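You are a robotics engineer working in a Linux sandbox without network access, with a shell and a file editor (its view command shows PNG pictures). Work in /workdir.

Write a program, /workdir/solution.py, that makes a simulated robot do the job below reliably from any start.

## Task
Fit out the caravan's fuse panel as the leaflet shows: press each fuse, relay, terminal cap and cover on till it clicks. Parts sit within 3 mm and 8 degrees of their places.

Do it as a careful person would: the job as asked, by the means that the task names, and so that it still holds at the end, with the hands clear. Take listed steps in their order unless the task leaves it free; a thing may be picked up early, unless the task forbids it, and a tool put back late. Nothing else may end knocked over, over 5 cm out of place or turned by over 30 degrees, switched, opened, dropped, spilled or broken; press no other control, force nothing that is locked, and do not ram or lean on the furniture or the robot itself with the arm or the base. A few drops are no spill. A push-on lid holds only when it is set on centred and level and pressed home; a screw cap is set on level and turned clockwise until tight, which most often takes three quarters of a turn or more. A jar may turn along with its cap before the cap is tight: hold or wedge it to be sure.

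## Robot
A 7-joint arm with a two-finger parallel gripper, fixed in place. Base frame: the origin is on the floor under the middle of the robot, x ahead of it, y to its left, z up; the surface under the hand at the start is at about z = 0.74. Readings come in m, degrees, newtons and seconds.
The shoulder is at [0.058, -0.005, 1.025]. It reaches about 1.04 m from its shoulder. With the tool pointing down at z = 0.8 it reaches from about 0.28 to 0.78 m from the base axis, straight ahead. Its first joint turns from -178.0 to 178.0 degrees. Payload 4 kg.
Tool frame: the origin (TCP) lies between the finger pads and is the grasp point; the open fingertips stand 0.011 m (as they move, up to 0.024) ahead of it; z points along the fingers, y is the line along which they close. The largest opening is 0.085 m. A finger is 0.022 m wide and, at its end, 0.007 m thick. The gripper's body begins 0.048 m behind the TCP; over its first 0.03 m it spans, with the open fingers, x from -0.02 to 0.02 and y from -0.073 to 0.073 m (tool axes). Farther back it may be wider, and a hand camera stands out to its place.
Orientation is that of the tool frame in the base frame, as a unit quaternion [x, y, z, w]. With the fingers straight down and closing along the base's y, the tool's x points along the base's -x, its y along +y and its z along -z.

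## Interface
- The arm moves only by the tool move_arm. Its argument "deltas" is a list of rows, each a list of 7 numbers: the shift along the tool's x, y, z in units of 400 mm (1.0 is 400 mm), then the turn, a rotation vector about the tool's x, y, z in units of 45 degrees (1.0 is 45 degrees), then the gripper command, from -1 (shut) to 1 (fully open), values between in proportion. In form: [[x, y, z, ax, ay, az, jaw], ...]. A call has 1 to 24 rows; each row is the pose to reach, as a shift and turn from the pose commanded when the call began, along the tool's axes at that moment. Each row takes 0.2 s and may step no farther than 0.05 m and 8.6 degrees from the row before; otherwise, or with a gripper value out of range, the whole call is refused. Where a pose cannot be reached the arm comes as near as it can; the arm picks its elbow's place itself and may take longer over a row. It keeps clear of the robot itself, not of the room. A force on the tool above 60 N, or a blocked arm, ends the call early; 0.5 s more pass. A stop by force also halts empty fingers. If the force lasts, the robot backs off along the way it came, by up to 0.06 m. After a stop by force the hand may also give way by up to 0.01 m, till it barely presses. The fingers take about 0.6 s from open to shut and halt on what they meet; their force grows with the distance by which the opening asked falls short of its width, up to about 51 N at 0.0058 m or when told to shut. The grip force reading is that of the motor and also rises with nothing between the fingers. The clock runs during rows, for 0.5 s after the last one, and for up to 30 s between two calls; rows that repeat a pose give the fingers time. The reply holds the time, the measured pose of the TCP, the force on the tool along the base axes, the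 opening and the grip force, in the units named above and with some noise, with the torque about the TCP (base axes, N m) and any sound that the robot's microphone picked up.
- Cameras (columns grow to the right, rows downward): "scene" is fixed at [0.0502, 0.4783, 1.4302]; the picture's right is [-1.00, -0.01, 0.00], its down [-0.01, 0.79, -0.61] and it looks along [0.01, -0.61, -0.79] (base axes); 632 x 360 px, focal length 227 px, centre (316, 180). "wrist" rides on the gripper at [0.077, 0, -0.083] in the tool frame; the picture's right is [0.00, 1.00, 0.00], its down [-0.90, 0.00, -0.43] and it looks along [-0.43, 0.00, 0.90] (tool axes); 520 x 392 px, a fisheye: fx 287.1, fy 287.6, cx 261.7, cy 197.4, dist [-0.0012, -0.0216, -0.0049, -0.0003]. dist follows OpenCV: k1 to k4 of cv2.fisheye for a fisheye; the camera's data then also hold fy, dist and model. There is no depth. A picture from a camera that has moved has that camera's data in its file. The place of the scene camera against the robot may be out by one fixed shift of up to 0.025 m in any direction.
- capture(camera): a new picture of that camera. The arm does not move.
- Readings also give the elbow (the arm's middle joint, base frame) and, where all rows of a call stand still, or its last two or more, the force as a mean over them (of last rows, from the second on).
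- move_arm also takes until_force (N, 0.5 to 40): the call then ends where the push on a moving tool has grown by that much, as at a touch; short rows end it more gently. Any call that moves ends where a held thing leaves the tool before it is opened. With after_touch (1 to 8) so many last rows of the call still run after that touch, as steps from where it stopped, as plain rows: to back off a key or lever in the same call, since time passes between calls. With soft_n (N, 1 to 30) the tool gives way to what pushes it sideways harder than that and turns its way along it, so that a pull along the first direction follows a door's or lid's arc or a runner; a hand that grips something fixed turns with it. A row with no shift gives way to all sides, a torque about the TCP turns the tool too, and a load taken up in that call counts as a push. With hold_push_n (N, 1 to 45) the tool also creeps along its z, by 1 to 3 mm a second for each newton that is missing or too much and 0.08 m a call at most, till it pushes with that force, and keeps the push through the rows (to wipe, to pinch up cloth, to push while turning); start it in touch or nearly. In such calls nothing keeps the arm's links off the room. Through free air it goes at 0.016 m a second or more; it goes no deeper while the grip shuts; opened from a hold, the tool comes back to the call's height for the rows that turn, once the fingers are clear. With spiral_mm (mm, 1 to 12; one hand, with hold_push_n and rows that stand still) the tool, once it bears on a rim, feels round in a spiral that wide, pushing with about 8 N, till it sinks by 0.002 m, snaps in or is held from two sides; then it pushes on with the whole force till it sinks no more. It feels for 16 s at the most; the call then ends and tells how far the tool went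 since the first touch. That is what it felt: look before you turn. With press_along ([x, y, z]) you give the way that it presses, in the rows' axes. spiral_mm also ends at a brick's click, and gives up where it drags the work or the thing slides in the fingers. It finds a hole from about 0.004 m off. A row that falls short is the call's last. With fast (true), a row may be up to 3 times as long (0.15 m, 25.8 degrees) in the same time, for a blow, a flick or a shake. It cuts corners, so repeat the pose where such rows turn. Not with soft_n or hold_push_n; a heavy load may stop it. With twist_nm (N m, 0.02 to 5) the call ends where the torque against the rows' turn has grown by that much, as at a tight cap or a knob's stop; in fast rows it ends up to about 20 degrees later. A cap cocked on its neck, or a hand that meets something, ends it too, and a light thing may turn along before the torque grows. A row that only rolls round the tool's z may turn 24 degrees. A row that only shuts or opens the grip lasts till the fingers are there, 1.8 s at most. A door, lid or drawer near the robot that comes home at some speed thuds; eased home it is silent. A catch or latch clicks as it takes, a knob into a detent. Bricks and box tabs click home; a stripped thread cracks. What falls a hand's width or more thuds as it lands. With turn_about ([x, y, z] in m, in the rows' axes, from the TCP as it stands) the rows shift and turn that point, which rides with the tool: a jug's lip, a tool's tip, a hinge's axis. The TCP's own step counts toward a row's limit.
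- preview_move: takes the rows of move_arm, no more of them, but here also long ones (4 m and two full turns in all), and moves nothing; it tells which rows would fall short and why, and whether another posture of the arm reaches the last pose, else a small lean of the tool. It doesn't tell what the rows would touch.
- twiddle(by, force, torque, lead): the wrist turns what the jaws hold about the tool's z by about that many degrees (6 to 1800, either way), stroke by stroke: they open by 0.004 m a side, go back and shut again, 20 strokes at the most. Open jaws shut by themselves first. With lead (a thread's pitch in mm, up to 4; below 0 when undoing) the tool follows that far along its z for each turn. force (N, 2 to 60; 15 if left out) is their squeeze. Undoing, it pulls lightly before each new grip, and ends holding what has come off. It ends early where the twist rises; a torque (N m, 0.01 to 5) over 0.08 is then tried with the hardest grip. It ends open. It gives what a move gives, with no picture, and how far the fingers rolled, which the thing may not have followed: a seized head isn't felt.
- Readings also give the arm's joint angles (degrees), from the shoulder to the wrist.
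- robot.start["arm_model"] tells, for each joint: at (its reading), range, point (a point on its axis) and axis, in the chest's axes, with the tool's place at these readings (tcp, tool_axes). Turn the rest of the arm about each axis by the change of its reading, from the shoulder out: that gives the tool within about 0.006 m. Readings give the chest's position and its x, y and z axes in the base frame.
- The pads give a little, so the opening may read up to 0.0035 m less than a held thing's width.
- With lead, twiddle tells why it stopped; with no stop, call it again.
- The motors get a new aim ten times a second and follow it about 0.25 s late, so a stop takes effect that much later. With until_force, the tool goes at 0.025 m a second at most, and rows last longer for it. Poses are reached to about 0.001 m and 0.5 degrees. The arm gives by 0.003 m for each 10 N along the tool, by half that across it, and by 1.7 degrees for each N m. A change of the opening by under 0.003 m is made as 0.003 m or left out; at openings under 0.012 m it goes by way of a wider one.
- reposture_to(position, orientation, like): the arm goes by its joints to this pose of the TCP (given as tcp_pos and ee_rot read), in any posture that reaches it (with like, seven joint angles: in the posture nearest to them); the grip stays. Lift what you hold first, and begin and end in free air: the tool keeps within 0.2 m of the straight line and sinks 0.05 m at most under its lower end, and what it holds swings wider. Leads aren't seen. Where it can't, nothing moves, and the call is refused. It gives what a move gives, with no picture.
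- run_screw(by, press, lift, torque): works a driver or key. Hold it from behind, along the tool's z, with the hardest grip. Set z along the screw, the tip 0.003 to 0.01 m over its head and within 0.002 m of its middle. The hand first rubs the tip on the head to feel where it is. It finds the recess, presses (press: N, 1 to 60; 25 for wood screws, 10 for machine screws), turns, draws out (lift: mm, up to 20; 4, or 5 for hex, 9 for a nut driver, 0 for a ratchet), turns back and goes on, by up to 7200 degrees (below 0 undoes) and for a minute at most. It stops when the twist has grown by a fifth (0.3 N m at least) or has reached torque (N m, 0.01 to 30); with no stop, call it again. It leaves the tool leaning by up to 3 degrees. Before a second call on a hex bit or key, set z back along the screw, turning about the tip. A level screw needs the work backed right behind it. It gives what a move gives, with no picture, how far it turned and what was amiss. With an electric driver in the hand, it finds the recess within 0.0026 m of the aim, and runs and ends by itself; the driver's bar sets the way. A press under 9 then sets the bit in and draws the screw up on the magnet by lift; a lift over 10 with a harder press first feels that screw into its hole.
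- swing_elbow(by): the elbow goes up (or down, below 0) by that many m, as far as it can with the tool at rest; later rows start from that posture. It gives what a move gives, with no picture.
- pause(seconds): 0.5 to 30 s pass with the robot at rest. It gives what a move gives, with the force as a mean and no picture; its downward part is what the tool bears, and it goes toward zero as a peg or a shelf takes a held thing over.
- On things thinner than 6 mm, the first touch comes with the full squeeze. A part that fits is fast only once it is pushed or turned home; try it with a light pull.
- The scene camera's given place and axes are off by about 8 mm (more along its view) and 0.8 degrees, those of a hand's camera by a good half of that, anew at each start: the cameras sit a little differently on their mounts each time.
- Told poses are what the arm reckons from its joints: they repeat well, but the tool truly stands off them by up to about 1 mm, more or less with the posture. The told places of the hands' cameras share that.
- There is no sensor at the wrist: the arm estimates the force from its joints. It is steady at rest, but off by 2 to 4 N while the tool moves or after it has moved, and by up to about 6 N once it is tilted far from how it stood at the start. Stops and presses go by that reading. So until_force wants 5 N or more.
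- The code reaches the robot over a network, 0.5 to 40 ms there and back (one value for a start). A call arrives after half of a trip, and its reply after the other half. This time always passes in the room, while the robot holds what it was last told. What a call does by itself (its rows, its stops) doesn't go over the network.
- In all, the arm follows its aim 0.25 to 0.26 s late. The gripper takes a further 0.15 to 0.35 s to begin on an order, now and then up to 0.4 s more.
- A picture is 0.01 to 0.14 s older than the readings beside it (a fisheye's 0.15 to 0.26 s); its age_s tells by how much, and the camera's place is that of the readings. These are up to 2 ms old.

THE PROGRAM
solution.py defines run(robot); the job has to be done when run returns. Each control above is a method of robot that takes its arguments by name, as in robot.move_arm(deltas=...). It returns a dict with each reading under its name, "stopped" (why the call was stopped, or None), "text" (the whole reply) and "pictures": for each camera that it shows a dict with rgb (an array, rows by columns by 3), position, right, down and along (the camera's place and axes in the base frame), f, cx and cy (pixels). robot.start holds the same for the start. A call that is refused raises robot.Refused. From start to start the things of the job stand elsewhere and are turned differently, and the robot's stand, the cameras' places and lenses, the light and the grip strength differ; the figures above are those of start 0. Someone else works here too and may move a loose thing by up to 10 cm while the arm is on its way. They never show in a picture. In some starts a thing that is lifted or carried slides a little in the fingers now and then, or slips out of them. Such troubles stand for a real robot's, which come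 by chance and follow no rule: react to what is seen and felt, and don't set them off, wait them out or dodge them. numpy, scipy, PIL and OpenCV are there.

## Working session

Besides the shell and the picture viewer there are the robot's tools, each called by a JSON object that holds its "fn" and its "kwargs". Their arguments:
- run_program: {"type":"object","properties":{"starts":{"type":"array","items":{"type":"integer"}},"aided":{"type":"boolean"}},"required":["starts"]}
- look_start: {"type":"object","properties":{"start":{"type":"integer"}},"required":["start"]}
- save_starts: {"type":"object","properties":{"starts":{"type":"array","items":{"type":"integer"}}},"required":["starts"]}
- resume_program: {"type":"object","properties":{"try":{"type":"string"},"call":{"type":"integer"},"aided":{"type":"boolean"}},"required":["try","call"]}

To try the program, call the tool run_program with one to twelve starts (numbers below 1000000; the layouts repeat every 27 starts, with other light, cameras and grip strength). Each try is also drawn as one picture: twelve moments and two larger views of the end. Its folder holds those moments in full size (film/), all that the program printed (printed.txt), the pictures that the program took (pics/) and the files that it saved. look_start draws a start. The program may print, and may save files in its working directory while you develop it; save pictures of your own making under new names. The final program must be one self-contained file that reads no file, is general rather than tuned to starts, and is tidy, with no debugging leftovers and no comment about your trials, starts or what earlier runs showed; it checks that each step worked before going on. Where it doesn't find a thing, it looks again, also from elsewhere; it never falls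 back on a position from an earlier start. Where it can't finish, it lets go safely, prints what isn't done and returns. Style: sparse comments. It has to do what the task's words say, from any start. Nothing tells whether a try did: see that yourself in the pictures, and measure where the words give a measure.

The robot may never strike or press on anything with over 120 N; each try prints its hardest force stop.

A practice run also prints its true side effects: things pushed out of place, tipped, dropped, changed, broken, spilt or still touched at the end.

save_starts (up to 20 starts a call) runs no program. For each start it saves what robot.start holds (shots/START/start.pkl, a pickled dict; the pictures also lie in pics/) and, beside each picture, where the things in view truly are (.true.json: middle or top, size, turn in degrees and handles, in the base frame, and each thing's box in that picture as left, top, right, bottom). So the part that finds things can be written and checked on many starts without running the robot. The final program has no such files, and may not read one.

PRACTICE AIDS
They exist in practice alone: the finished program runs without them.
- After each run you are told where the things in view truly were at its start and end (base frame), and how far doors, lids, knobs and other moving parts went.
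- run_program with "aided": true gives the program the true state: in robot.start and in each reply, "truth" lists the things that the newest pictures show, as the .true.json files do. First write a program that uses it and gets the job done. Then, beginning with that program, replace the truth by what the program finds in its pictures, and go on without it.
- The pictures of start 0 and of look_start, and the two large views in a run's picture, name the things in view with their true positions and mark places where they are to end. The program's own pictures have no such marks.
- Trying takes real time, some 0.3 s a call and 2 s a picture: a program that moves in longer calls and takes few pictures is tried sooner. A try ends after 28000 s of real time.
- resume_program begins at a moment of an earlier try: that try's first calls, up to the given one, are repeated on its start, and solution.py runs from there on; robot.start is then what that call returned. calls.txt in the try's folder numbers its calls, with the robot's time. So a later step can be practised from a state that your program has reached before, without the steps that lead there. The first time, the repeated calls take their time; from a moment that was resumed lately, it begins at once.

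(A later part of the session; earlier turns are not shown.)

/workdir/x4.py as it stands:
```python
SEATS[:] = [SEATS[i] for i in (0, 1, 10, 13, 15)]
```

```bash
cd /workdir; grep -v "^    t[0-9]" runs/017_start0/log.txt | awk '/SEAT/{f=1} f' | grep -v "picture\|rejected\|ended early" | cut -c1-150 | head -190
```

```text
SEAT red fuse in place 1 of the back row 46.6
   seen red fuse at [0.6533 0.1052 0.7426] yaw -176.8 up [1.   0.   0.05] q 0.91 n 1460
   refit red fuse at [0.652  0.1056 0.7426] yaw -176.9 up [1.   0.   0.05] q 0.90 n 638 moved [-1.2458  0.3638  0.    ]
  grasp to stage cost 1.7 axis 1 lean 0 roll -7 [0.655  0.1057 0.7643] 0.0291 True
   height at grasp -0.3945
   set down at height -0.09455
   refit red fuse at [0.5596 0.1937 0.7426] yaw -63.3 up [1.   0.   0.05] q nan n -0 moved [ 1.011  -1.0601  0.    ]
  grasp direct cost 6.5 axis 1 lean 65 roll -92 [0.5506 0.2142 0.7602] 0.0291 True
   height at grasp 5.163
  TROUBLE red fuse in place 1 of the back row a finger came down on something
   seen white fuse holder at [0.5254 0.285  0.746 ] yaw 90.0 up [0. 0. 1.] q 0.76 n 28622
   seen red fuse at [0.559  0.1942 0.7426] yaw -69.3 up [1.   0.   0.05] q 0.92 n 1440
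   refit red fuse at [0.5581 0.1957 0.7426] yaw -69.1 up [1.   0.   0.05] q 0.93 n 614 moved [-0.8879  1.4827  0.    ]
  grasp to stage cost 3.6 axis 1 lean 0 roll -90 [0.5592 0.1929 0.7643] 0.0291 True
   height at grasp -0.4945
   set down at height 0.1055
   refit red fuse at [0.4276 0.106  0.7426] yaw -72.3 up [1.   0.   0.05] q nan n 0 moved [-2.2033 -1.4132  0.    ]
  grasp direct cost 6.5 axis 1 lean 65 roll -93 [0.4237 0.1276 0.7602] 0.0291 True
   height at grasp -0.1367
   touched -1.42 over the mouth [-0.1  0.4  5.1]
     slide [1.3 0.  0. ] [-0.2  0.4  5.1]
     slide [2.6 0.  0. ] [-0.1  0.4  5.1]
     press [ 0.2 -0.   5.1] [0.3 1.2 6.5]
     press [ 0.2 -0.   5.1] [-0.9  0.8  9.8]
     press [ 0.3 -0.1  5. ] [-2.   0.6 13.3]
     press [ 0.1 -0.   2.5] [-2.2  0.5 14.5]
   top felt 2.1
     press [-0.1  0.3  2. ] [-2.2  1.6  4.6]
     press [-0.3  0.3  1.8] [-3.4  0.7  9.8]
     press [-0.5  1.2  1.2] [-4.   0.4 13.3]
     press [-0.5  1.2  1.1] [-4.7  1.2 17.1]
     press [-0.5  0.7  0.7] [-6.7  1.  20.3]
  END red fuse in place 1 of the back row height 0.7 clicks 1
SEAT orange fuse in place 2 of the back row 137.7
   seen orange fuse at [0.6934 0.1558 0.7426] yaw -31.0 up [1.   0.   0.05] q 0.86 n 1429
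   refit orange fuse at [0.6922 0.1563 0.7426] yaw -30.8 up [1.   0.   0.05] q 0.81 n 635 moved [-1.2383  0.5613  0.    ]
  grasp to stage cost 1.5 axis 1 lean 0 roll -45 [0.6896 0.1579 0.7643] 0.0291 True
   height at grasp -0.4945
   set down at height 0.005455
   refit orange fuse at [0.4582 0.17   0.7426] yaw -66.2 up [1.   0.   0.05] q nan n 0 moved [-0.7471 -3.3808  0.    ]
  grasp direct cost 6.5 axis 1 lean 65 roll -92 [0.4505 0.1926 0.7602] 0.0291 True
   height at grasp -0.3367
   touched -0.06774 over the mouth [-0.5  1.4  6.4]
     slide [1.3 0.  0. ] [-0.   0.6  6.4]
     slide [2.6 0.  0. ] [0.1 0.6 6.4]
     press [ 0.2 -0.1  6.4] [0.6 1.6 4.5]
     press [0.3 0.  6.1] [-0.9  1.1  9.3]
     press [0.3 0.  6.1] [-2.3  0.8 13.2]
     press [ 0.4 -0.1  6. ] [-4.1  0.3 18.3]
     press [ 0.5 -0.1  6. ] [-5.6 -0.1 22.1]
     press [ 0.6 -0.1  5.9] [-7.  -1.5 25.9]
     press [ 0.6 -0.1  5.9] [-8.7 -2.  31.1]
     press [ 0.7 -0.3  5.7] [-10.   -2.2  34.3]
     press [ 0.6 -0.6  4.6] [-11.1  -2.2  37.3]
     press [ 0.2 -0.5  2.6] [-10.7  -2.5  38.3]
   top felt 5.3
     press [ 0.1 -0.2  5.2] [-1.6  1.   5.9]
     press [ 0.  -0.2  5.1] [-2.9  0.8  9.7]
     press [-0.1 -0.2  5.1] [-4.   0.7 13.3]
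     press [-0.2 -0.2  5. ] [-5.8  0.5 18.5]
     press [-0.3 -0.2  4.9] [-7.   0.4 22.1]
     press [-0.4  0.1  4.8] [-8.4  0.  27.2]
     press [-0.1  0.5  0.4] [-4.8  0.5 21.7]
  END orange fuse in place 2 of the back row height 0.4 clicks 1
SEAT black relay in socket 1 194.9
   seen red terminal cap at [ 0.6765 -0.129   0.7505] yaw 52.4 up [0. 0. 1.] q 1.00 n 2235
   seen black relay at [ 0.6313 -0.1532  0.748 ] yaw -102.5 up [1. 0. 0.] q 0.90 n 4311
   seen black relay at [ 0.5804 -0.1731  0.748 ] yaw 72.8 up [1. 0. 0.] q 0.67 n 3795
   refit black relay at [ 0.6316 -0.152   0.748 ] yaw -102.2 up [1. 0. 0.] q 0.84 n 1750 moved [0.3547 1.2336 0.    ]
  grasp to stage cost 1.8 axis 1 lean 0 roll -87 [ 0.631  -0.1549  0.7671] 0.033 False
   height at grasp -0.08182
   set down at height -0.2818
   refit black relay at [ 0.394  -0.0386  0.748 ] yaw -83.2 up [1. 0. 0.] q nan n 394 moved [-0.0291 -0.9726  0.    ]
  grasp direct cost 2.3 axis 1 lean 65 roll -82 [ 0.3911 -0.012   0.7601] 0.033 True
   height at grasp -0.2468
   touched -2.767 over the mouth [-0.4  1.2  7.2]
     slide [1.3 0.  0. ] [0.3 0.5 7.2]
     slide [2.6 0.  0. ] [0.3 0.4 7.1]
     slide [1.3 0.  0. ] [0.2 0.3 7.2]
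     slide [0. 0. 0.] [0.1 0.3 7.2]
     slide [-1.3 -0.   0. ] [-0.   0.3  7.2]
     slide [-2.6 -0.   0. ] [-0.2  0.3  7.3]
     slide [-3.9 -0.   0. ] [-0.3  0.2  7.3]
     press [-0.1  0.2  7.2] [-0.9  0.6  5.7]
     press [0.  0.2 7.2] [-2.3  0.8  9.1]
     press [0.1 0.2 7.1] [-4.   0.7 14.2]
     press [0.2 0.1 7.1] [-5.7  0.9 19.3]
     press [0.2 0.1 7.1] [-6.9  0.9 22.8]
     press [0.3 0.1 7. ] [-8.7  0.9 27.9]
     press [ 0.3 -0.   7. ] [-9.7  0.9 31.2]
     press [ 0.5 -0.6  3.5] [-9.4  0.3 29.1]
     press [ 0.6 -0.7  3.5] [-10.5   0.   34. ]
     press [ 0.7 -0.7  3.5] [-11.7  -0.1  37.6]
     press [ 0.8 -0.7  3. ] [-12.9  -0.2  42.1]
     press [ 0.6 -0.7 -0.9] [-12.1   0.3  39.4]
  END black relay in socket 1 height -0.8669 clicks 1
SEAT red terminal cap 252.1
   seen red fuse at [ 0.7069 -0.0845  0.7495] yaw 126.3 up [0. 1. 0.] q 0.67 n 787
   seen red terminal cap at [ 0.7133 -0.079   0.7505] yaw 147.0 up [0. 0. 1.] q 0.99 n 2075
   seen red fuse at [ 0.6884 -0.1894  0.7426] yaw -164.2 up [1.   0.   0.05] q 0.93 n 1327
   seen red terminal cap at [ 0.7139 -0.0787  0.7505] yaw 37.6 up [0. 0. 1.] q 1.00 n 2235
   refit red terminal cap at [ 0.7142 -0.0782  0.7505] yaw 36.2 up [0. 0. 1.] q 1.00 n 973 moved [0.2879 0.4691 0.    ]
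  grasp direct cost 4.2 axis 1 lean 0 roll -137 [ 0.7102 -0.0812  0.7733] 0.0292 False
   height at grasp 0.1109
   touched -17.9 over the mouth [-0.3 -0.2  0.8]
     press [-0.1  0.4  0.7] [-2.6  2.1  5.8]
     press [-0.1  0.5  0.8] [-3.8  2.5  9.4]
     press [-0.2  0.5  0.7] [-3.6  2.6 12.5]
     press [-0.2  0.2 -0.4] [-5.9  3.7 17.4]
  END red terminal cap height -0.3999 clicks 1
SEAT cover of the back row 288.7
   seen clear fuse cover at [ 0.6655 -0.0172  0.7555] yaw 78.0 up [0. 1. 0.] q 0.88 n 29449
   refit clear fuse cover at [ 0.6662 -0.013   0.7555] yaw 78.2 up [0. 1. 0.] q 1.00 n 8298 moved [0.7187 4.2481 0.    ]
  grasp to stage cost 2.7 axis 2 lean 0 roll -101 [ 0.6662 -0.013   0.767 ] 0.035 False
   height at grasp -0.2727
  TROUBLE cover of the back row the fingers did not close on it squarely
   seen clear fuse cover at [ 0.6648 -0.0164  0.7555] yaw 78.2 up [0. 1. 0.] q 0.88 n 29100
   refit clear fuse cover at [ 0.6654 -0.0183  0.7555] yaw 78.3 up [0. 1. 0.] q 1.00 n 8563 moved [ 0.5953 -1.8772  0.    ]
  grasp to stage cost 3.2 axis 2 lean 0 roll 80 [ 0.6654 -0.0183  0.767 ] 0.035 False
   height at grasp -0.07273
  TROUBLE cover of the back row the fingers did not close on it squarely
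   seen clear fuse cover at [ 0.6658 -0.0165  0.7555] yaw 78.3 up [0. 1. 0.] q 0.88 n 29316
   refit clear fuse cover at [ 0.6673 -0.0091  0.7555] yaw 77.7 up [0. 1. 0.] q 0.96 n 8648 moved [1.5508 7.4343 0.    ]
  grasp to stage cost 3.5 axis 2 lean 0 roll 79 [ 0.6673 -0.0091  0.776 ] 0.035 False
   height at grasp -0.5727
  TROUBLE cover of the back row the fingers did not close on it squarely
   seen clear fuse cover at [ 0.6658 -0.0159  0.7525] yaw 78.1 up [0. 0. 1.] q 0.95 n 29481
   refit clear fuse cover at [ 0.6668 -0.0093  0.7525] yaw 78.2 up [0. 0. 1.] q 0.92 n 10394 moved [0.9566 6.6442 0.    ]
  grasp direct cost 1.0 axis 1 lean 12 roll -101 [ 0.6678 -0.0045  0.7774] 0.041 False
   height at grasp -0.2563
   touched -0.5998 over the mouth [ 0.1 -0.1  6.6]
     slide [1.3 0.  0. ] [-0.   0.1  6.6]
     slide [2.6 0.  0. ] [0.3 0.1 6.6]
     slide [1.3 0.  0. ] [0.3 0.1 6.6]
     slide [0. 0. 0.] [0.3 0.2 6.7]
     slide [-1.3 -0.   0. ] [-1.2  0.6  6.4]
     slide [-2.6 -0.   0. ] [-2.3  0.5  6.5]
     slide [-3.9 -0.   0. ] [-3.5  0.4  6.4]
     slide [-2.6 -0.   0. ] [-3.6  0.4  6.4]
     slide [-1.3 -0.   0. ] [-3.1  0.2  6.3]
     slide [0. 0. 0.] [-0.9  0.3  5.9]
     slide [1.3 0.  0. ] [0.1 0.2 5.9]
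     slide [2.6 0.  0. ] [2.1 0.  5.8]
     slide [3.9 0.  0. ] [3.1 0.1 5.6]
     slide [3.9 1.3 0. ] [3.3 0.2 5.6]
     slide [2.6 1.3 0. ] [3.2 0.3 5.7]
     slide [1.3 1.3 0. ] [2.9 0.3 5.8]
     slide [0.  1.3 0. ] [1.5 0.5 5.6]
     slide [-1.3  1.3  0. ] [-0.1  0.2  5.6]
     slide [-2.6  1.3  0. ] [-2.3  0.6  5.1]
     slide [-3.9  1.3  0. ] [-5.   0.3  5. ]
     slide [-3.9 -0.   0. ] [-5.   0.2  4.9]
     slide [-3.9 -1.3  0. ] [-4.8 -0.7  4.8]
     slide [-2.6 -1.3  0. ] [-4.  -0.7  5.1]
     slide [-1.3 -1.3  0. ] [-2.3 -0.6  5.1]
     slide [-0.  -1.3  0. ] [-1.2 -0.6  5.2]
     slide [ 1.3 -1.3  0. ] [-0.1 -0.7  5.3]
     slide [ 2.6 -1.3  0. ] [ 1.2 -0.8  5.4]
     slide [ 3.9 -1.3  0. ] [ 2.5 -0.7  5.4]
     slide [3.9 0.  0. ] [ 4.2 -0.1  5.2]
     slide [3.9 1.3 0. ] [4.  0.3 5.1]
     slide [3.9 2.6 0. ] [4.  0.4 5.1]
     slide [2.6 2.6 0. ] [4.  0.4 5.1]
     press [-0.   0.   4.9] [-1.4  1.7  4.4]
     press [0.1 0.  4.1] [-2.9  2.1  6.8]
     press [0.4 0.1 3.4] [-3.4  1.5  9.3]
     press [0.4 0.1 3.4] [-5.5  1.6 14.5]
     press [0.4 0.1 3.3] [-6.4  1.  17.1]
     press [0.4 0.1 3.3] [-8.8  1.7 25.2]
     press [0.3 0.1 3.2] [-9.4  1.4 27.7]
     press [0.3 0.1 3.1] [-11.3   1.4  33.1]
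     press [ 0.4 -0.1  2.1] [-11.6   1.7  34.8]
     press [0.2 0.2 0.3] [-12.4   1.5  35.9]
     press [ 0.2  0.2 -2. ] [-12.5   0.6  36.3]
     press [ 0.2  0.  -4.8] [-13.2   1.5  36.4]
   top felt 4.8
     press [-0.1  0.4  4.4] [-1.6  2.9  6. ]
     press [0.  0.4 4.2] [-3.1  2.3  9.8]
     press [0.  0.4 4.1] [-4.3  2.2 13.6]
     press [0.  0.4 4. ] [-5.5  2.1 17.2]
     press [0.1 0.3 3.9] [-7.3  2.  22.7]
     press [0.1 0.1 4.1] [-8.4  1.9 26.3]
     press [0.2 0.1 4. ] [-10.2   1.9  31.7]
     press [0.2 0.1 4. ] [-11.4   1.9  35.2]
     press [0.3 0.1 3.9] [-13.2   1.7  40.4]
     press [0.3 0.1 3.9] [-14.3   1.5  43.9]
     press [0.4 0.1 3.8] [-16.1   1.3  49.1]
     press [0.4 0.1 3.8] [-17.3   1.1  52.8]
  END cover of the back row height 3.8 clicks 0
  TROUBLE cover of the back row it did not click
```

View /workdir/runs/017_start0/film.png

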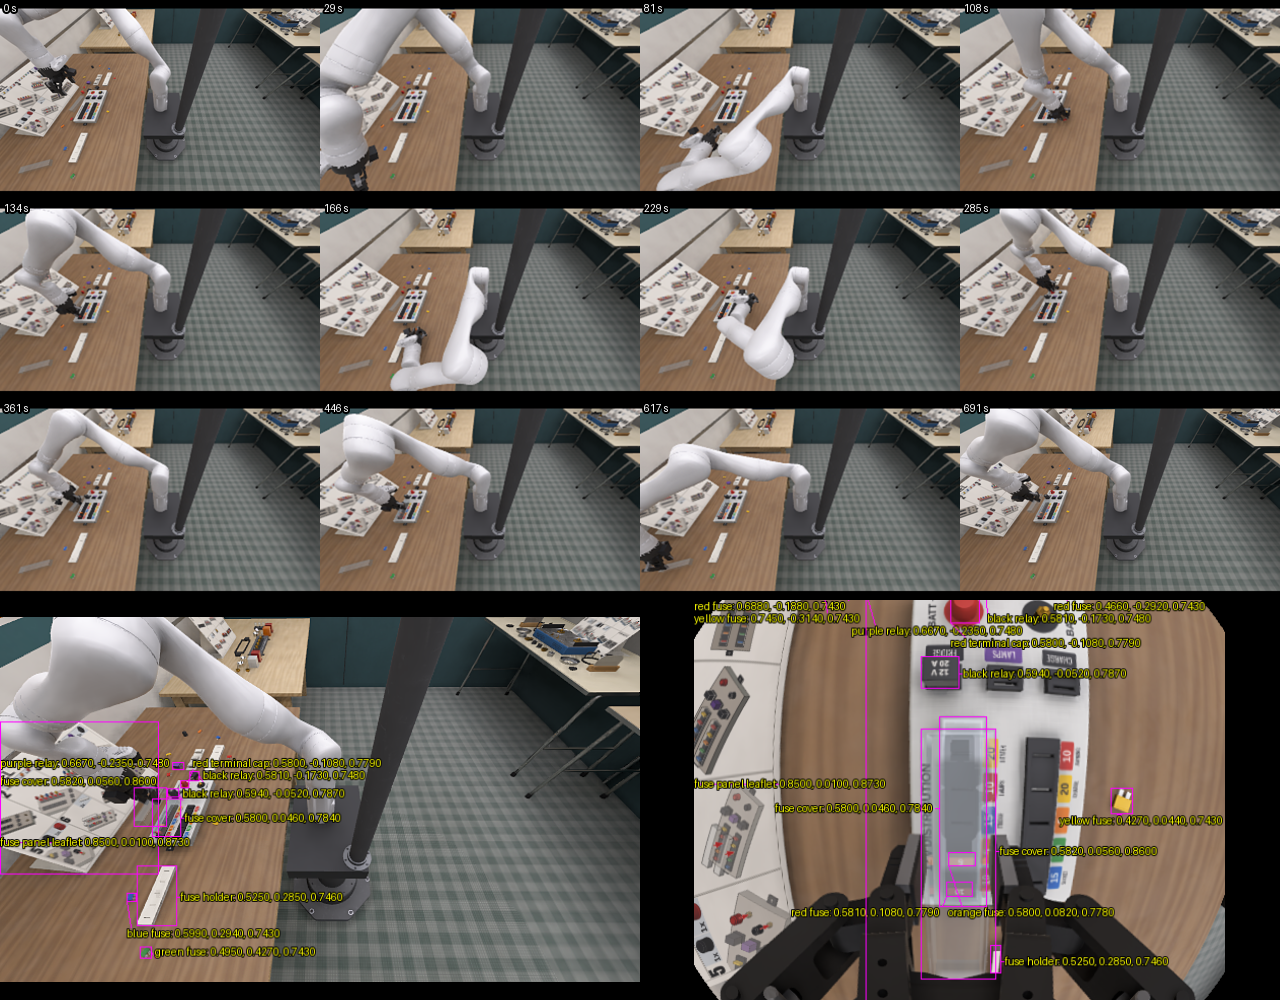

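```bash
cd /workdir && wc -l src/*.py && cat build.py x4.py
```

```text
  134 src/00_geometry.py
  166 src/10_arm.py
   98 src/20_camera.py
   28 src/25_paint.py
  142 src/30_panel.py
  134 src/40_shapes.py
  207 src/50_scene.py
  274 src/60_planning.py
  332 src/70_job.py
   33 src/xbase.py
   50 src/xkin.py
 1598 total
import sys,glob,re
args=sys.argv[1:]; final='--final' in args; extra=[a for a in args if a.endswith('.py')]
out='lib.py' if '--lib' in args else 'solution.py'
fs=sorted(glob.glob('src/[0-9][0-9]_*.py'))+extra
t='\n\n'.join(open(f).read().strip('\n')+'\n' for f in fs)
if final: t=''.join(l for l in t.splitlines(True) if not l.rstrip().endswith('# DBG'))
open(out,'w').write(t); compile(t,out,'exec')
if out!='lib.py' and not final: open('lib.py','w').write('\n\n'.join(open(f).read().strip('\n')+'\n' for f in fs if f not in extra))
SEATS[:] = [SEATS[i] for i in (0, 1, 10, 13, 15)]
```

```bash
cd /workdir && cat src/00_geometry.py src/10_arm.py src/20_camera.py
```

```text
"""Fit out the caravan's fuse panel in the leaflet's order: fuses, relays, terminal caps, covers."""
import heapq
import itertools
import pickle  # DBG
import time

import cv2
import numpy as np
from scipy.optimize import least_squares
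from scipy.spatial import ConvexHull
from scipy.spatial.transform import Rotation

MM = 1e-3
UP = np.array([0.0, 0.0, 1.0])
DOWNWARD = np.diag([1.0, -1.0, -1.0])
LOG = []  # DBG
def log(*a): LOG.append(' '.join(np.array2string(x, precision=4, suppress_small=True, max_line_width=200) if isinstance(x, np.ndarray) else f'{x:.4g}' if isinstance(x, float) else str(x) for x in a)); (print(LOG[-1]) if __name__ == 'lib' else open('log.txt', 'a').write(LOG[-1] + '\n'))  # DBG


class Trouble(Exception):
    """A step did not work out."""


def unit(v):
    v = np.asarray(v, float)
    return v / np.maximum(np.linalg.norm(v, axis=-1, keepdims=True), 1e-12)


def wrap(degrees, period=360):
    return (degrees + period / 2) % period - period / 2


def heading(v):
    return np.degrees(np.arctan2(v[..., 1], v[..., 0]))


def bearing(degrees):
    return np.array([np.cos(np.radians(degrees)), np.sin(np.radians(degrees)), 0.0])


def angle_between(a, b):
    return np.degrees(np.arccos(np.clip(np.sum(unit(a) * unit(b), axis=-1), -1, 1)))


def turn(x=0.0, y=0.0, z=0.0):
    return cv2.Rodrigues(np.radians([float(x), float(y), float(z)]))[0]


def turn_vector(R):
    return Rotation.from_matrix(R).as_rotvec(degrees=True)


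def frame(p=(0, 0, 0), R=np.eye(3)):
    T = np.eye(4)
    T[:3, :3], T[:3, 3] = R, p
    return T


def inverse(T):
    return frame(-T[:3, :3].T @ T[:3, 3], T[:3, :3].T)


def apply(T, points):
    return np.asarray(points) @ T[:3, :3].T + T[:3, 3]


def shifted(T, by):
    return frame(T[:3, 3] + by, T[:3, :3])


def raised_to(T, z):
    return frame([T[0, 3], T[1, 3], z], T[:3, :3])


def nudged(T, step):
    """T moved by six numbers along its own axes: millimetres, then degrees."""
    return T @ frame(np.asarray(step[:3]) * MM, turn(*step[3:]))


def hand_axes(twist, lean=0.0, toward=0.0):
    """Tool axes: fingers down with the camera at bearing `twist`, then swung by `lean` toward a bearing."""
    return turn(*(lean * bearing(toward - 90))) @ turn(z=twist) @ DOWNWARD


def swing_and_twist(R):
    swing = unit(np.cross(-UP, R[:, 2])) * angle_between(-UP, R[:, 2])
    return swing, heading(turn(*-swing) @ R[:, 0])


def box(x, y, z):
    """A box from three ranges in millimetres, as its low and high corner."""
    return np.array([x, y, z], float).T * MM


def span(middle, size):
    return middle - size / 2, middle + size / 2


def extent(points):
    return np.array([points.min(0), points.max(0)])


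def corners(b):
    return np.array(list(itertools.product(*b.T)))


def box_distance(b, points):
    d = np.abs(points - b.mean(0)) - (b[1] - b[0]) / 2
    return np.linalg.norm(np.maximum(d, 0), axis=-1) + np.minimum(d.max(-1), 0)


def box_blocks(b, points, eye, margin=0.15 * MM):
    """Which of the points are hidden from the eye by the box."""
    d = eye - points
    d = np.where(np.abs(d) < 1e-9, 1e-9, d)
    low, high = (b[0] + margin - points) / d, (b[1] - margin - points) / d
    enter, leave = np.minimum(low, high).max(-1), np.maximum(low, high).min(-1)
    return (enter < leave) & (leave > 0) & (enter < 1)


def lattice(b, pitch):
    axes = [np.linspace(low, high, int(np.ceil((high - low) / pitch)) + 1) for low, high in b.T]
    return np.stack(np.meshgrid(*axes), -1).reshape(-1, 3)


def box_skin(b, pitch):
    points = lattice(b, pitch)
    return points[box_distance(b, points) > -1e-9]


def hull_skin(cloud, pitch):
    points, planes = lattice(extent(cloud), pitch), ConvexHull(cloud).equations
    depth = -(points @ planes[:, :3].T + planes[:, 3]).max(1)
    return points[(depth > -0.25 * pitch) & (depth < 0.7 * pitch)]
FULL_OPENING = 0.085
PAD_HALF_WIDTH = 0.011


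def fingertip(opening):
    """How far the fingertips stand ahead of the TCP."""
    return np.interp(opening, np.array([0, 10, 19, 30, 43, 60, 85]) * MM,
                     np.array([24.1, 24.4, 24.3, 23.7, 22.2, 18.8, 11.0]) * MM)


def finger_boxes(opening):
    gap, tip = opening / MM / 2, fingertip(opening) / MM
    right = [box((-11, 11), (gap, gap + 7), (tip - 38, tip)),
             box((-8, 8), (gap + 7, gap + 12.5), (tip - 38, tip - 7)),
             box((-14, 14), (gap, gap + 29), (tip - 48, tip - 35)),
             box((-20, 20), (0, (gap + 29 + 70) / 2), (-48, tip - 45))]
    return right + [np.sort(b * [1, -1, 1], axis=0) for b in right]


HAND_BOXES = [box((-21, 21), (-73, 73), (-90, -46)),
              box((-38, 38), (-42, 42), (-145, -78)),
              box((-57, -30), (-24, 24), (-130, -88)),
              box((40, 104), (-21, 21), (-128, -78)),
              box((30, 86), (-49, 49), (-190, -118)),
              box((-46, 46), (-46, 46), (-355, -145))]


class Arm:
    """The arm with its gripper; keeps track of the commanded pose, from which rows are counted."""

    def __init__(self, robot):
        self.robot = robot
        model = robot.start['arm_model']
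        points, axes = np.array(model['point']) + robot.start['chest position'], np.array(model['axis'])
        self.shoulder = np.array([*points[0, :2], points[1, 2]])
        self.upper_arm = abs((points[3] - points[1]) @ axes[2])
        self.forearm = abs((points[5] - points[3]) @ axes[4])
        self.hand = abs((np.array(model['tcp']) + robot.start['chest position'] - points[5]) @ axes[6])
        self.limits = np.array(model['range'])
        self.clicks = 0
        self.read(robot.start)
        self.aim = self.pose
        self.asked_opening = min(self.opening, FULL_OPENING)

    def read(self, reply):
        self.reply = reply
        self.pose = frame(reply['tcp_pos'], Rotation.from_quat(reply['ee_rot']).as_matrix())
        self.force = np.array(reply.get('mean force', reply['wrist_force']))
        self.opening, self.joints = reply['grip_width'], np.array(reply['joint angles'])
        self.clicks += any(word in str(reply.get('heard', '')) for word in ('snap', 'click'))
        log(f"    t{reply['time_s']} {reply['tcp_pos']} F{reply['wrist_force']} w{self.opening} g{reply['grip_force']} q{np.round(self.joints).astype(int).tolist()} {reply.get('heard', '')} {(reply['stopped'] or '')[:70]}")  # DBG

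    def posture(self, T):
        """Joint angles with the elbow straight up (None if out of reach), and the elbow's place."""
        line = T[:3, 3] - self.hand * T[:3, 2] - self.shoulder
        a, b, d = self.upper_arm, self.forearm, np.linalg.norm(line)
        if not abs(a - b) < d < a + b:
            return None, None
        swivel = heading(line)
        bend = np.degrees(np.arccos((d * d - a * a - b * b) / (2 * a * b)))
        pitch = angle_between(line, UP) - np.degrees(np.arccos((a * a + d * d - b * b) / (2 * a * d)))
        M = (turn(z=swivel) @ turn(y=pitch + bend)).T @ T[:3, :3] * [-1, -1, 1]
        wrist = np.degrees([-np.arctan2(M[1, 2], M[0, 2]), np.arccos(np.clip(M[2, 2], -1, 1)),
                            -np.arctan2(M[2, 1], -M[2, 0])])
        elbow = self.shoulder + a * turn(z=swivel) @ turn(y=pitch) @ UP
        return np.array([swivel, pitch, 0, bend, *wrist]), elbow

    def roll(self, T):
        """The hand's twist counted from the camera facing outward, which is the middle of the last joint's range."""
        return wrap(swing_and_twist(T[:3, :3])[1] - heading(T[:3, 3] - self.shoulder))

    def ease(self, T):
        """Degrees left before a joint's end or a singular posture; below zero the pose is not used."""
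        q, _ = self.posture(T)
        if q is None:
            return -90.0
        roll = self.roll(T)
        last_joint = roll + 0.6 * wrap(q[6] - roll)  # the elbow takes over a share of the turn
        return min(q[3] - 16, self.limits[3, 1] - 4 - q[3], 80 - abs(q[4]), q[5] - 10,
                   self.limits[5, 1] - 8 - q[5], 162 - max(abs(roll), abs(last_joint)))

    def between(self, A, B, step, via=()):
        """Poses from A to B; the hand rolls the way that keeps the last joint off its ends."""
        (swing_a, twist_a), (swing_b, twist_b) = swing_and_twist(A[:3, :3]), swing_and_twist(B[:3, :3])
        spin = wrap(twist_b - twist_a)
        if abs(spin) > 20:
            spin = self.roll(B) - self.roll(A) + wrap(heading(B[:3, 3] - self.shoulder) - heading(A[:3, 3] - self.shoulder))
        turned = np.linalg.norm([*(swing_b - swing_a), spin]) * (1 + 0.1 * np.linalg.norm(swing_a + swing_b) / 90)
        line = np.array([A[:3, 3], *via, B[:3, 3]])
        covered = np.r_[0, np.cumsum(np.linalg.norm(np.diff(line, axis=0), axis=1) + 1e-9)]
        n = int(np.ceil(max(covered[-1] / step, turned / 8, 1)))
        return [frame([np.interp(k * covered[-1], covered, values) for values in line.T],
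                      turn(*(swing_a + k * (swing_b - swing_a))) @ hand_axes(twist_a + k * spin))
                for k in np.arange(1, n + 1) / n]

    def send(self, poses, **options):
        """Runs the poses as rows. Returns False if a call ended early."""
        jaw = float(np.clip(2 * self.asked_opening / FULL_OPENING - 1, -1, 1))
        for first in range(0, len(poses), 24):
            chunk = poses[first:first + 24]
            steps = [inverse(self.aim) @ T for T in chunk]
            rows = [[*map(float, S[:3, 3] / 0.4), *map(float, turn_vector(S[:3, :3]) / 45), jaw] for S in steps]
            try:
                self.read(self.robot.move_arm(deltas=rows, **options))
            except self.robot.Refused as refusal:
                raise Trouble(f'a move was refused ({refusal})')
            self.aim = chunk[-1]
            if self.reply['stopped'] or 'short' in self.reply['text']:
                log('    ended early:', self.reply['text'].split('elbow:')[1].split('chest pos')[0][24:300].replace('\n', ' '))  # DBG
                self.aim = self.pose
                return False
        return True

    def lag(self):
        return self.pose[:3, 3] - self.aim[:3, 3]

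    def move(self, target, step=0.04, via=(), opening=None, **options):
        """A move that may meet something."""
        if opening is not None:
            self.asked_opening = opening
        return self.send(self.between(self.aim, target, step, via), **options)

    def go(self, target, step=0.04, via=(), opening=None):
        """A move through free air. Returns whether the tool got there."""
        start = self.aim
        self.move(target, step, via, opening)
        error = inverse(target) @ self.pose
        shift, twist = error[:3, 3] / MM, turn_vector(error[:3, :3])
        if np.linalg.norm(shift) > 3 or np.linalg.norm(twist) > 2:
            log('    missed by', np.round(shift, 1), np.round(twist, 1))  # DBG
            if np.linalg.norm(self.force) < 7:
                self.aim = self.pose
            return False
        if np.linalg.norm(target[:3, 3] - start[:3, 3]) > 0.01:
            self.aim = nudged(self.aim, 0.25 * np.r_[shift, twist])
        return True

    def touch(self, target):
        """Goes slowly toward a pose until the tool meets something. Returns whether it did."""
        return not self.move(target, 0.004, until_force=6)

    def grip(self, opening):
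        self.asked_opening = opening
        self.send([self.aim])
        return self.opening

    def reposture(self, T):
        q, _ = self.posture(T)
        try:
            self.read(self.robot.reposture_to(
                position=[float(v) for v in T[:3, 3]],
                orientation=[float(v) for v in Rotation.from_matrix(T[:3, :3]).as_quat()],
                like=None if q is None else [float(v) for v in np.clip(q, *self.limits.T)]))
        except self.robot.Refused as refusal:
            raise Trouble(f'a change of posture was refused ({refusal})')
        arrived = np.linalg.norm(self.pose[:3, 3] - T[:3, 3]) < 0.003
        self.aim = T if arrived else self.pose
        return arrived

    def raise_elbow(self):
        """Brings the elbow back up where it has drifted to the side."""
        if abs(self.joints[2]) > 40:
            try:
                self.read(self.robot.swing_elbow(by=0.3))
            except self.robot.Refused:
                pass
CAMERA_PLACE, CAMERA_AXIS = np.array([0.077, 0, -0.083]), unit([-0.43, 0, 0.9])


class View:
    """A wrist picture with the camera's place, corrected by how the camera sits on its mount."""

    def __init__(self, picture, tool, opening, mount):
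        self.rgb = picture['rgb'].astype(np.float32)
        self.focal = np.array([picture['f'], picture.get('fy', picture['f'])])
        self.centre = np.array([picture['cx'], picture['cy']])
        self.dist = np.array(picture['dist'])
        axes = np.array([picture['right'], picture['down'], picture['along']]).T
        self.told = frame(picture['position'], Rotation.from_matrix(axes).as_matrix())
        self.tool, self.opening = tool, opening
        self.remount(mount)

    def remount(self, mount):
        self.pose = nudged(self.told, mount)
        self.eye = self.pose[:3, 3]
        height, width = self.rgb.shape[:2]
        rows, columns = np.mgrid[:height, :width]
        self.lens = np.hypot(columns - self.centre[0], rows - self.centre[1]) < 0.97 * self.focal[0]
        self.lens[:2] = self.lens[-2:] = self.lens[:, :2] = self.lens[:, -2:] = False
        hand = [apply(self.tool, box_skin(b, 0.012)) for b in finger_boxes(self.opening) + HAND_BOXES[:1]]
        self.clear = (self.lens & ~self.covered(hand, 2 if np.any(mount) else 15)).astype(np.float32)

    def covered(self, clouds, margin):
        """The pixels that convex point clouds cover, with a margin."""
        mask = np.zeros(self.rgb.shape[:2], np.uint8)
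        for points in clouds:
            points = points[angle_between(points - self.eye, self.pose[:3, 2]) < 80]
            if len(points) > 2:
                outline = cv2.convexHull(self.project(points).astype(np.float32))
                cv2.fillConvexPoly(mask, np.round(outline * 8).astype(np.int32), 1, shift=3)
        return cv2.dilate(mask, cv2.getStructuringElement(cv2.MORPH_ELLIPSE, (2 * margin + 1,) * 2)) > 0

    def project(self, points, pose=None):
        pose = self.pose if pose is None else pose
        local = (points - pose[:3, 3]) @ pose[:3, :3]
        radius = np.hypot(local[..., 0], local[..., 1]) + 1e-12
        theta = np.minimum(np.arctan2(radius, local[..., 2]), 1.45)
        bent = theta * np.polyval([*self.dist[::-1], 1], theta * theta)
        return local[..., :2] * (bent / radius)[..., None] * self.focal + self.centre

    def rays(self, pixels):
        xy = (np.asarray(pixels, float) - self.centre) / self.focal
        bent = np.linalg.norm(xy, axis=-1, keepdims=True) + 1e-12
        theta = bent
        for _ in range(6):
            theta = bent / np.polyval([*self.dist[::-1], 1], theta * theta)
        return np.concatenate([xy / bent * np.sin(theta), np.cos(theta)], -1) @ self.pose[:3, :3].T

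    def on_level(self, pixels, z):
        rays = self.rays(pixels)
        return self.eye + rays * (z - self.eye[2]) / np.minimum(rays[..., 2:], -1e-3)

    def shows(self, points):
        return sample(self.clear, self.project(points)) > 0.99


def sample(image, pixels, mode=cv2.INTER_LINEAR):
    count = pixels.size // 2
    flat = np.zeros((count // 512 + 1, 512, 2), np.float32)
    flat.reshape(-1, 2)[:count] = pixels.reshape(-1, 2)
    values = cv2.remap(image, flat, None, mode, borderMode=cv2.BORDER_REPLICATE)
    return values.reshape(-1, *image.shape[2:])[:count].reshape(pixels.shape[:-1] + image.shape[2:])


def grid(middle, half, pitch):
    """Level points around a middle; columns run along x and rows along y."""
    steps = np.arange(-round(half / pitch), round(half / pitch) + 1) * pitch
    x, y = np.meshgrid(steps, steps)
    return np.stack([x, y, 0 * x], -1) + middle


def find_edges(view, points, tangents, reach, darker=None):
    """Searches across each model edge for the picture's edge. Returns pixels, normals and contrasts."""
    pixels = view.project(points)
    along = unit(view.project(points + 0.2 * MM * tangents) - pixels)
    normals = along[:, ::-1] * [1, -1]
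    if darker is not None:
        normals *= np.sign(np.sum(normals * (view.project(points + 0.2 * MM * darker) - pixels), -1, keepdims=True))
    offsets = np.arange(-reach - 1, reach + 1.01, 0.5)
    line = pixels[:, None] + offsets[:, None] * normals[:, None]
    profile = sum(sample(view.rgb, line + k * along[:, None], cv2.INTER_CUBIC) for k in (-1, 0, 1)) / 3
    slope = profile[:, 2:] - profile[:, :-2]
    strength = np.linalg.norm(slope, axis=-1) if darker is None else np.maximum(-slope.sum(-1), 0)
    before, here, after = strength[:, :-2], strength[:, 1:-1], strength[:, 2:]
    peaks = (here >= before) & (here >= after)
    best = np.argmax(peaks * np.sqrt(here) * np.exp(-(offsets[2:-2] / (reach + 0.5)) ** 2), 1)
    pick = np.arange(len(best)), best
    offset = offsets[2:-2][best] + 0.25 * (before - after)[pick] / np.minimum((before - 2 * here + after)[pick], -1e-6)
    return pixels + np.clip(offset, -reach, reach)[:, None] * normals, normals, here[pick] * peaks[pick]


def soften(errors, scale):
    """Residuals whose squares grow only logarithmically, so that stray edges count little."""
    return np.sign(errors) * scale * np.sqrt(np.log1p((errors / scale) ** 2))
```

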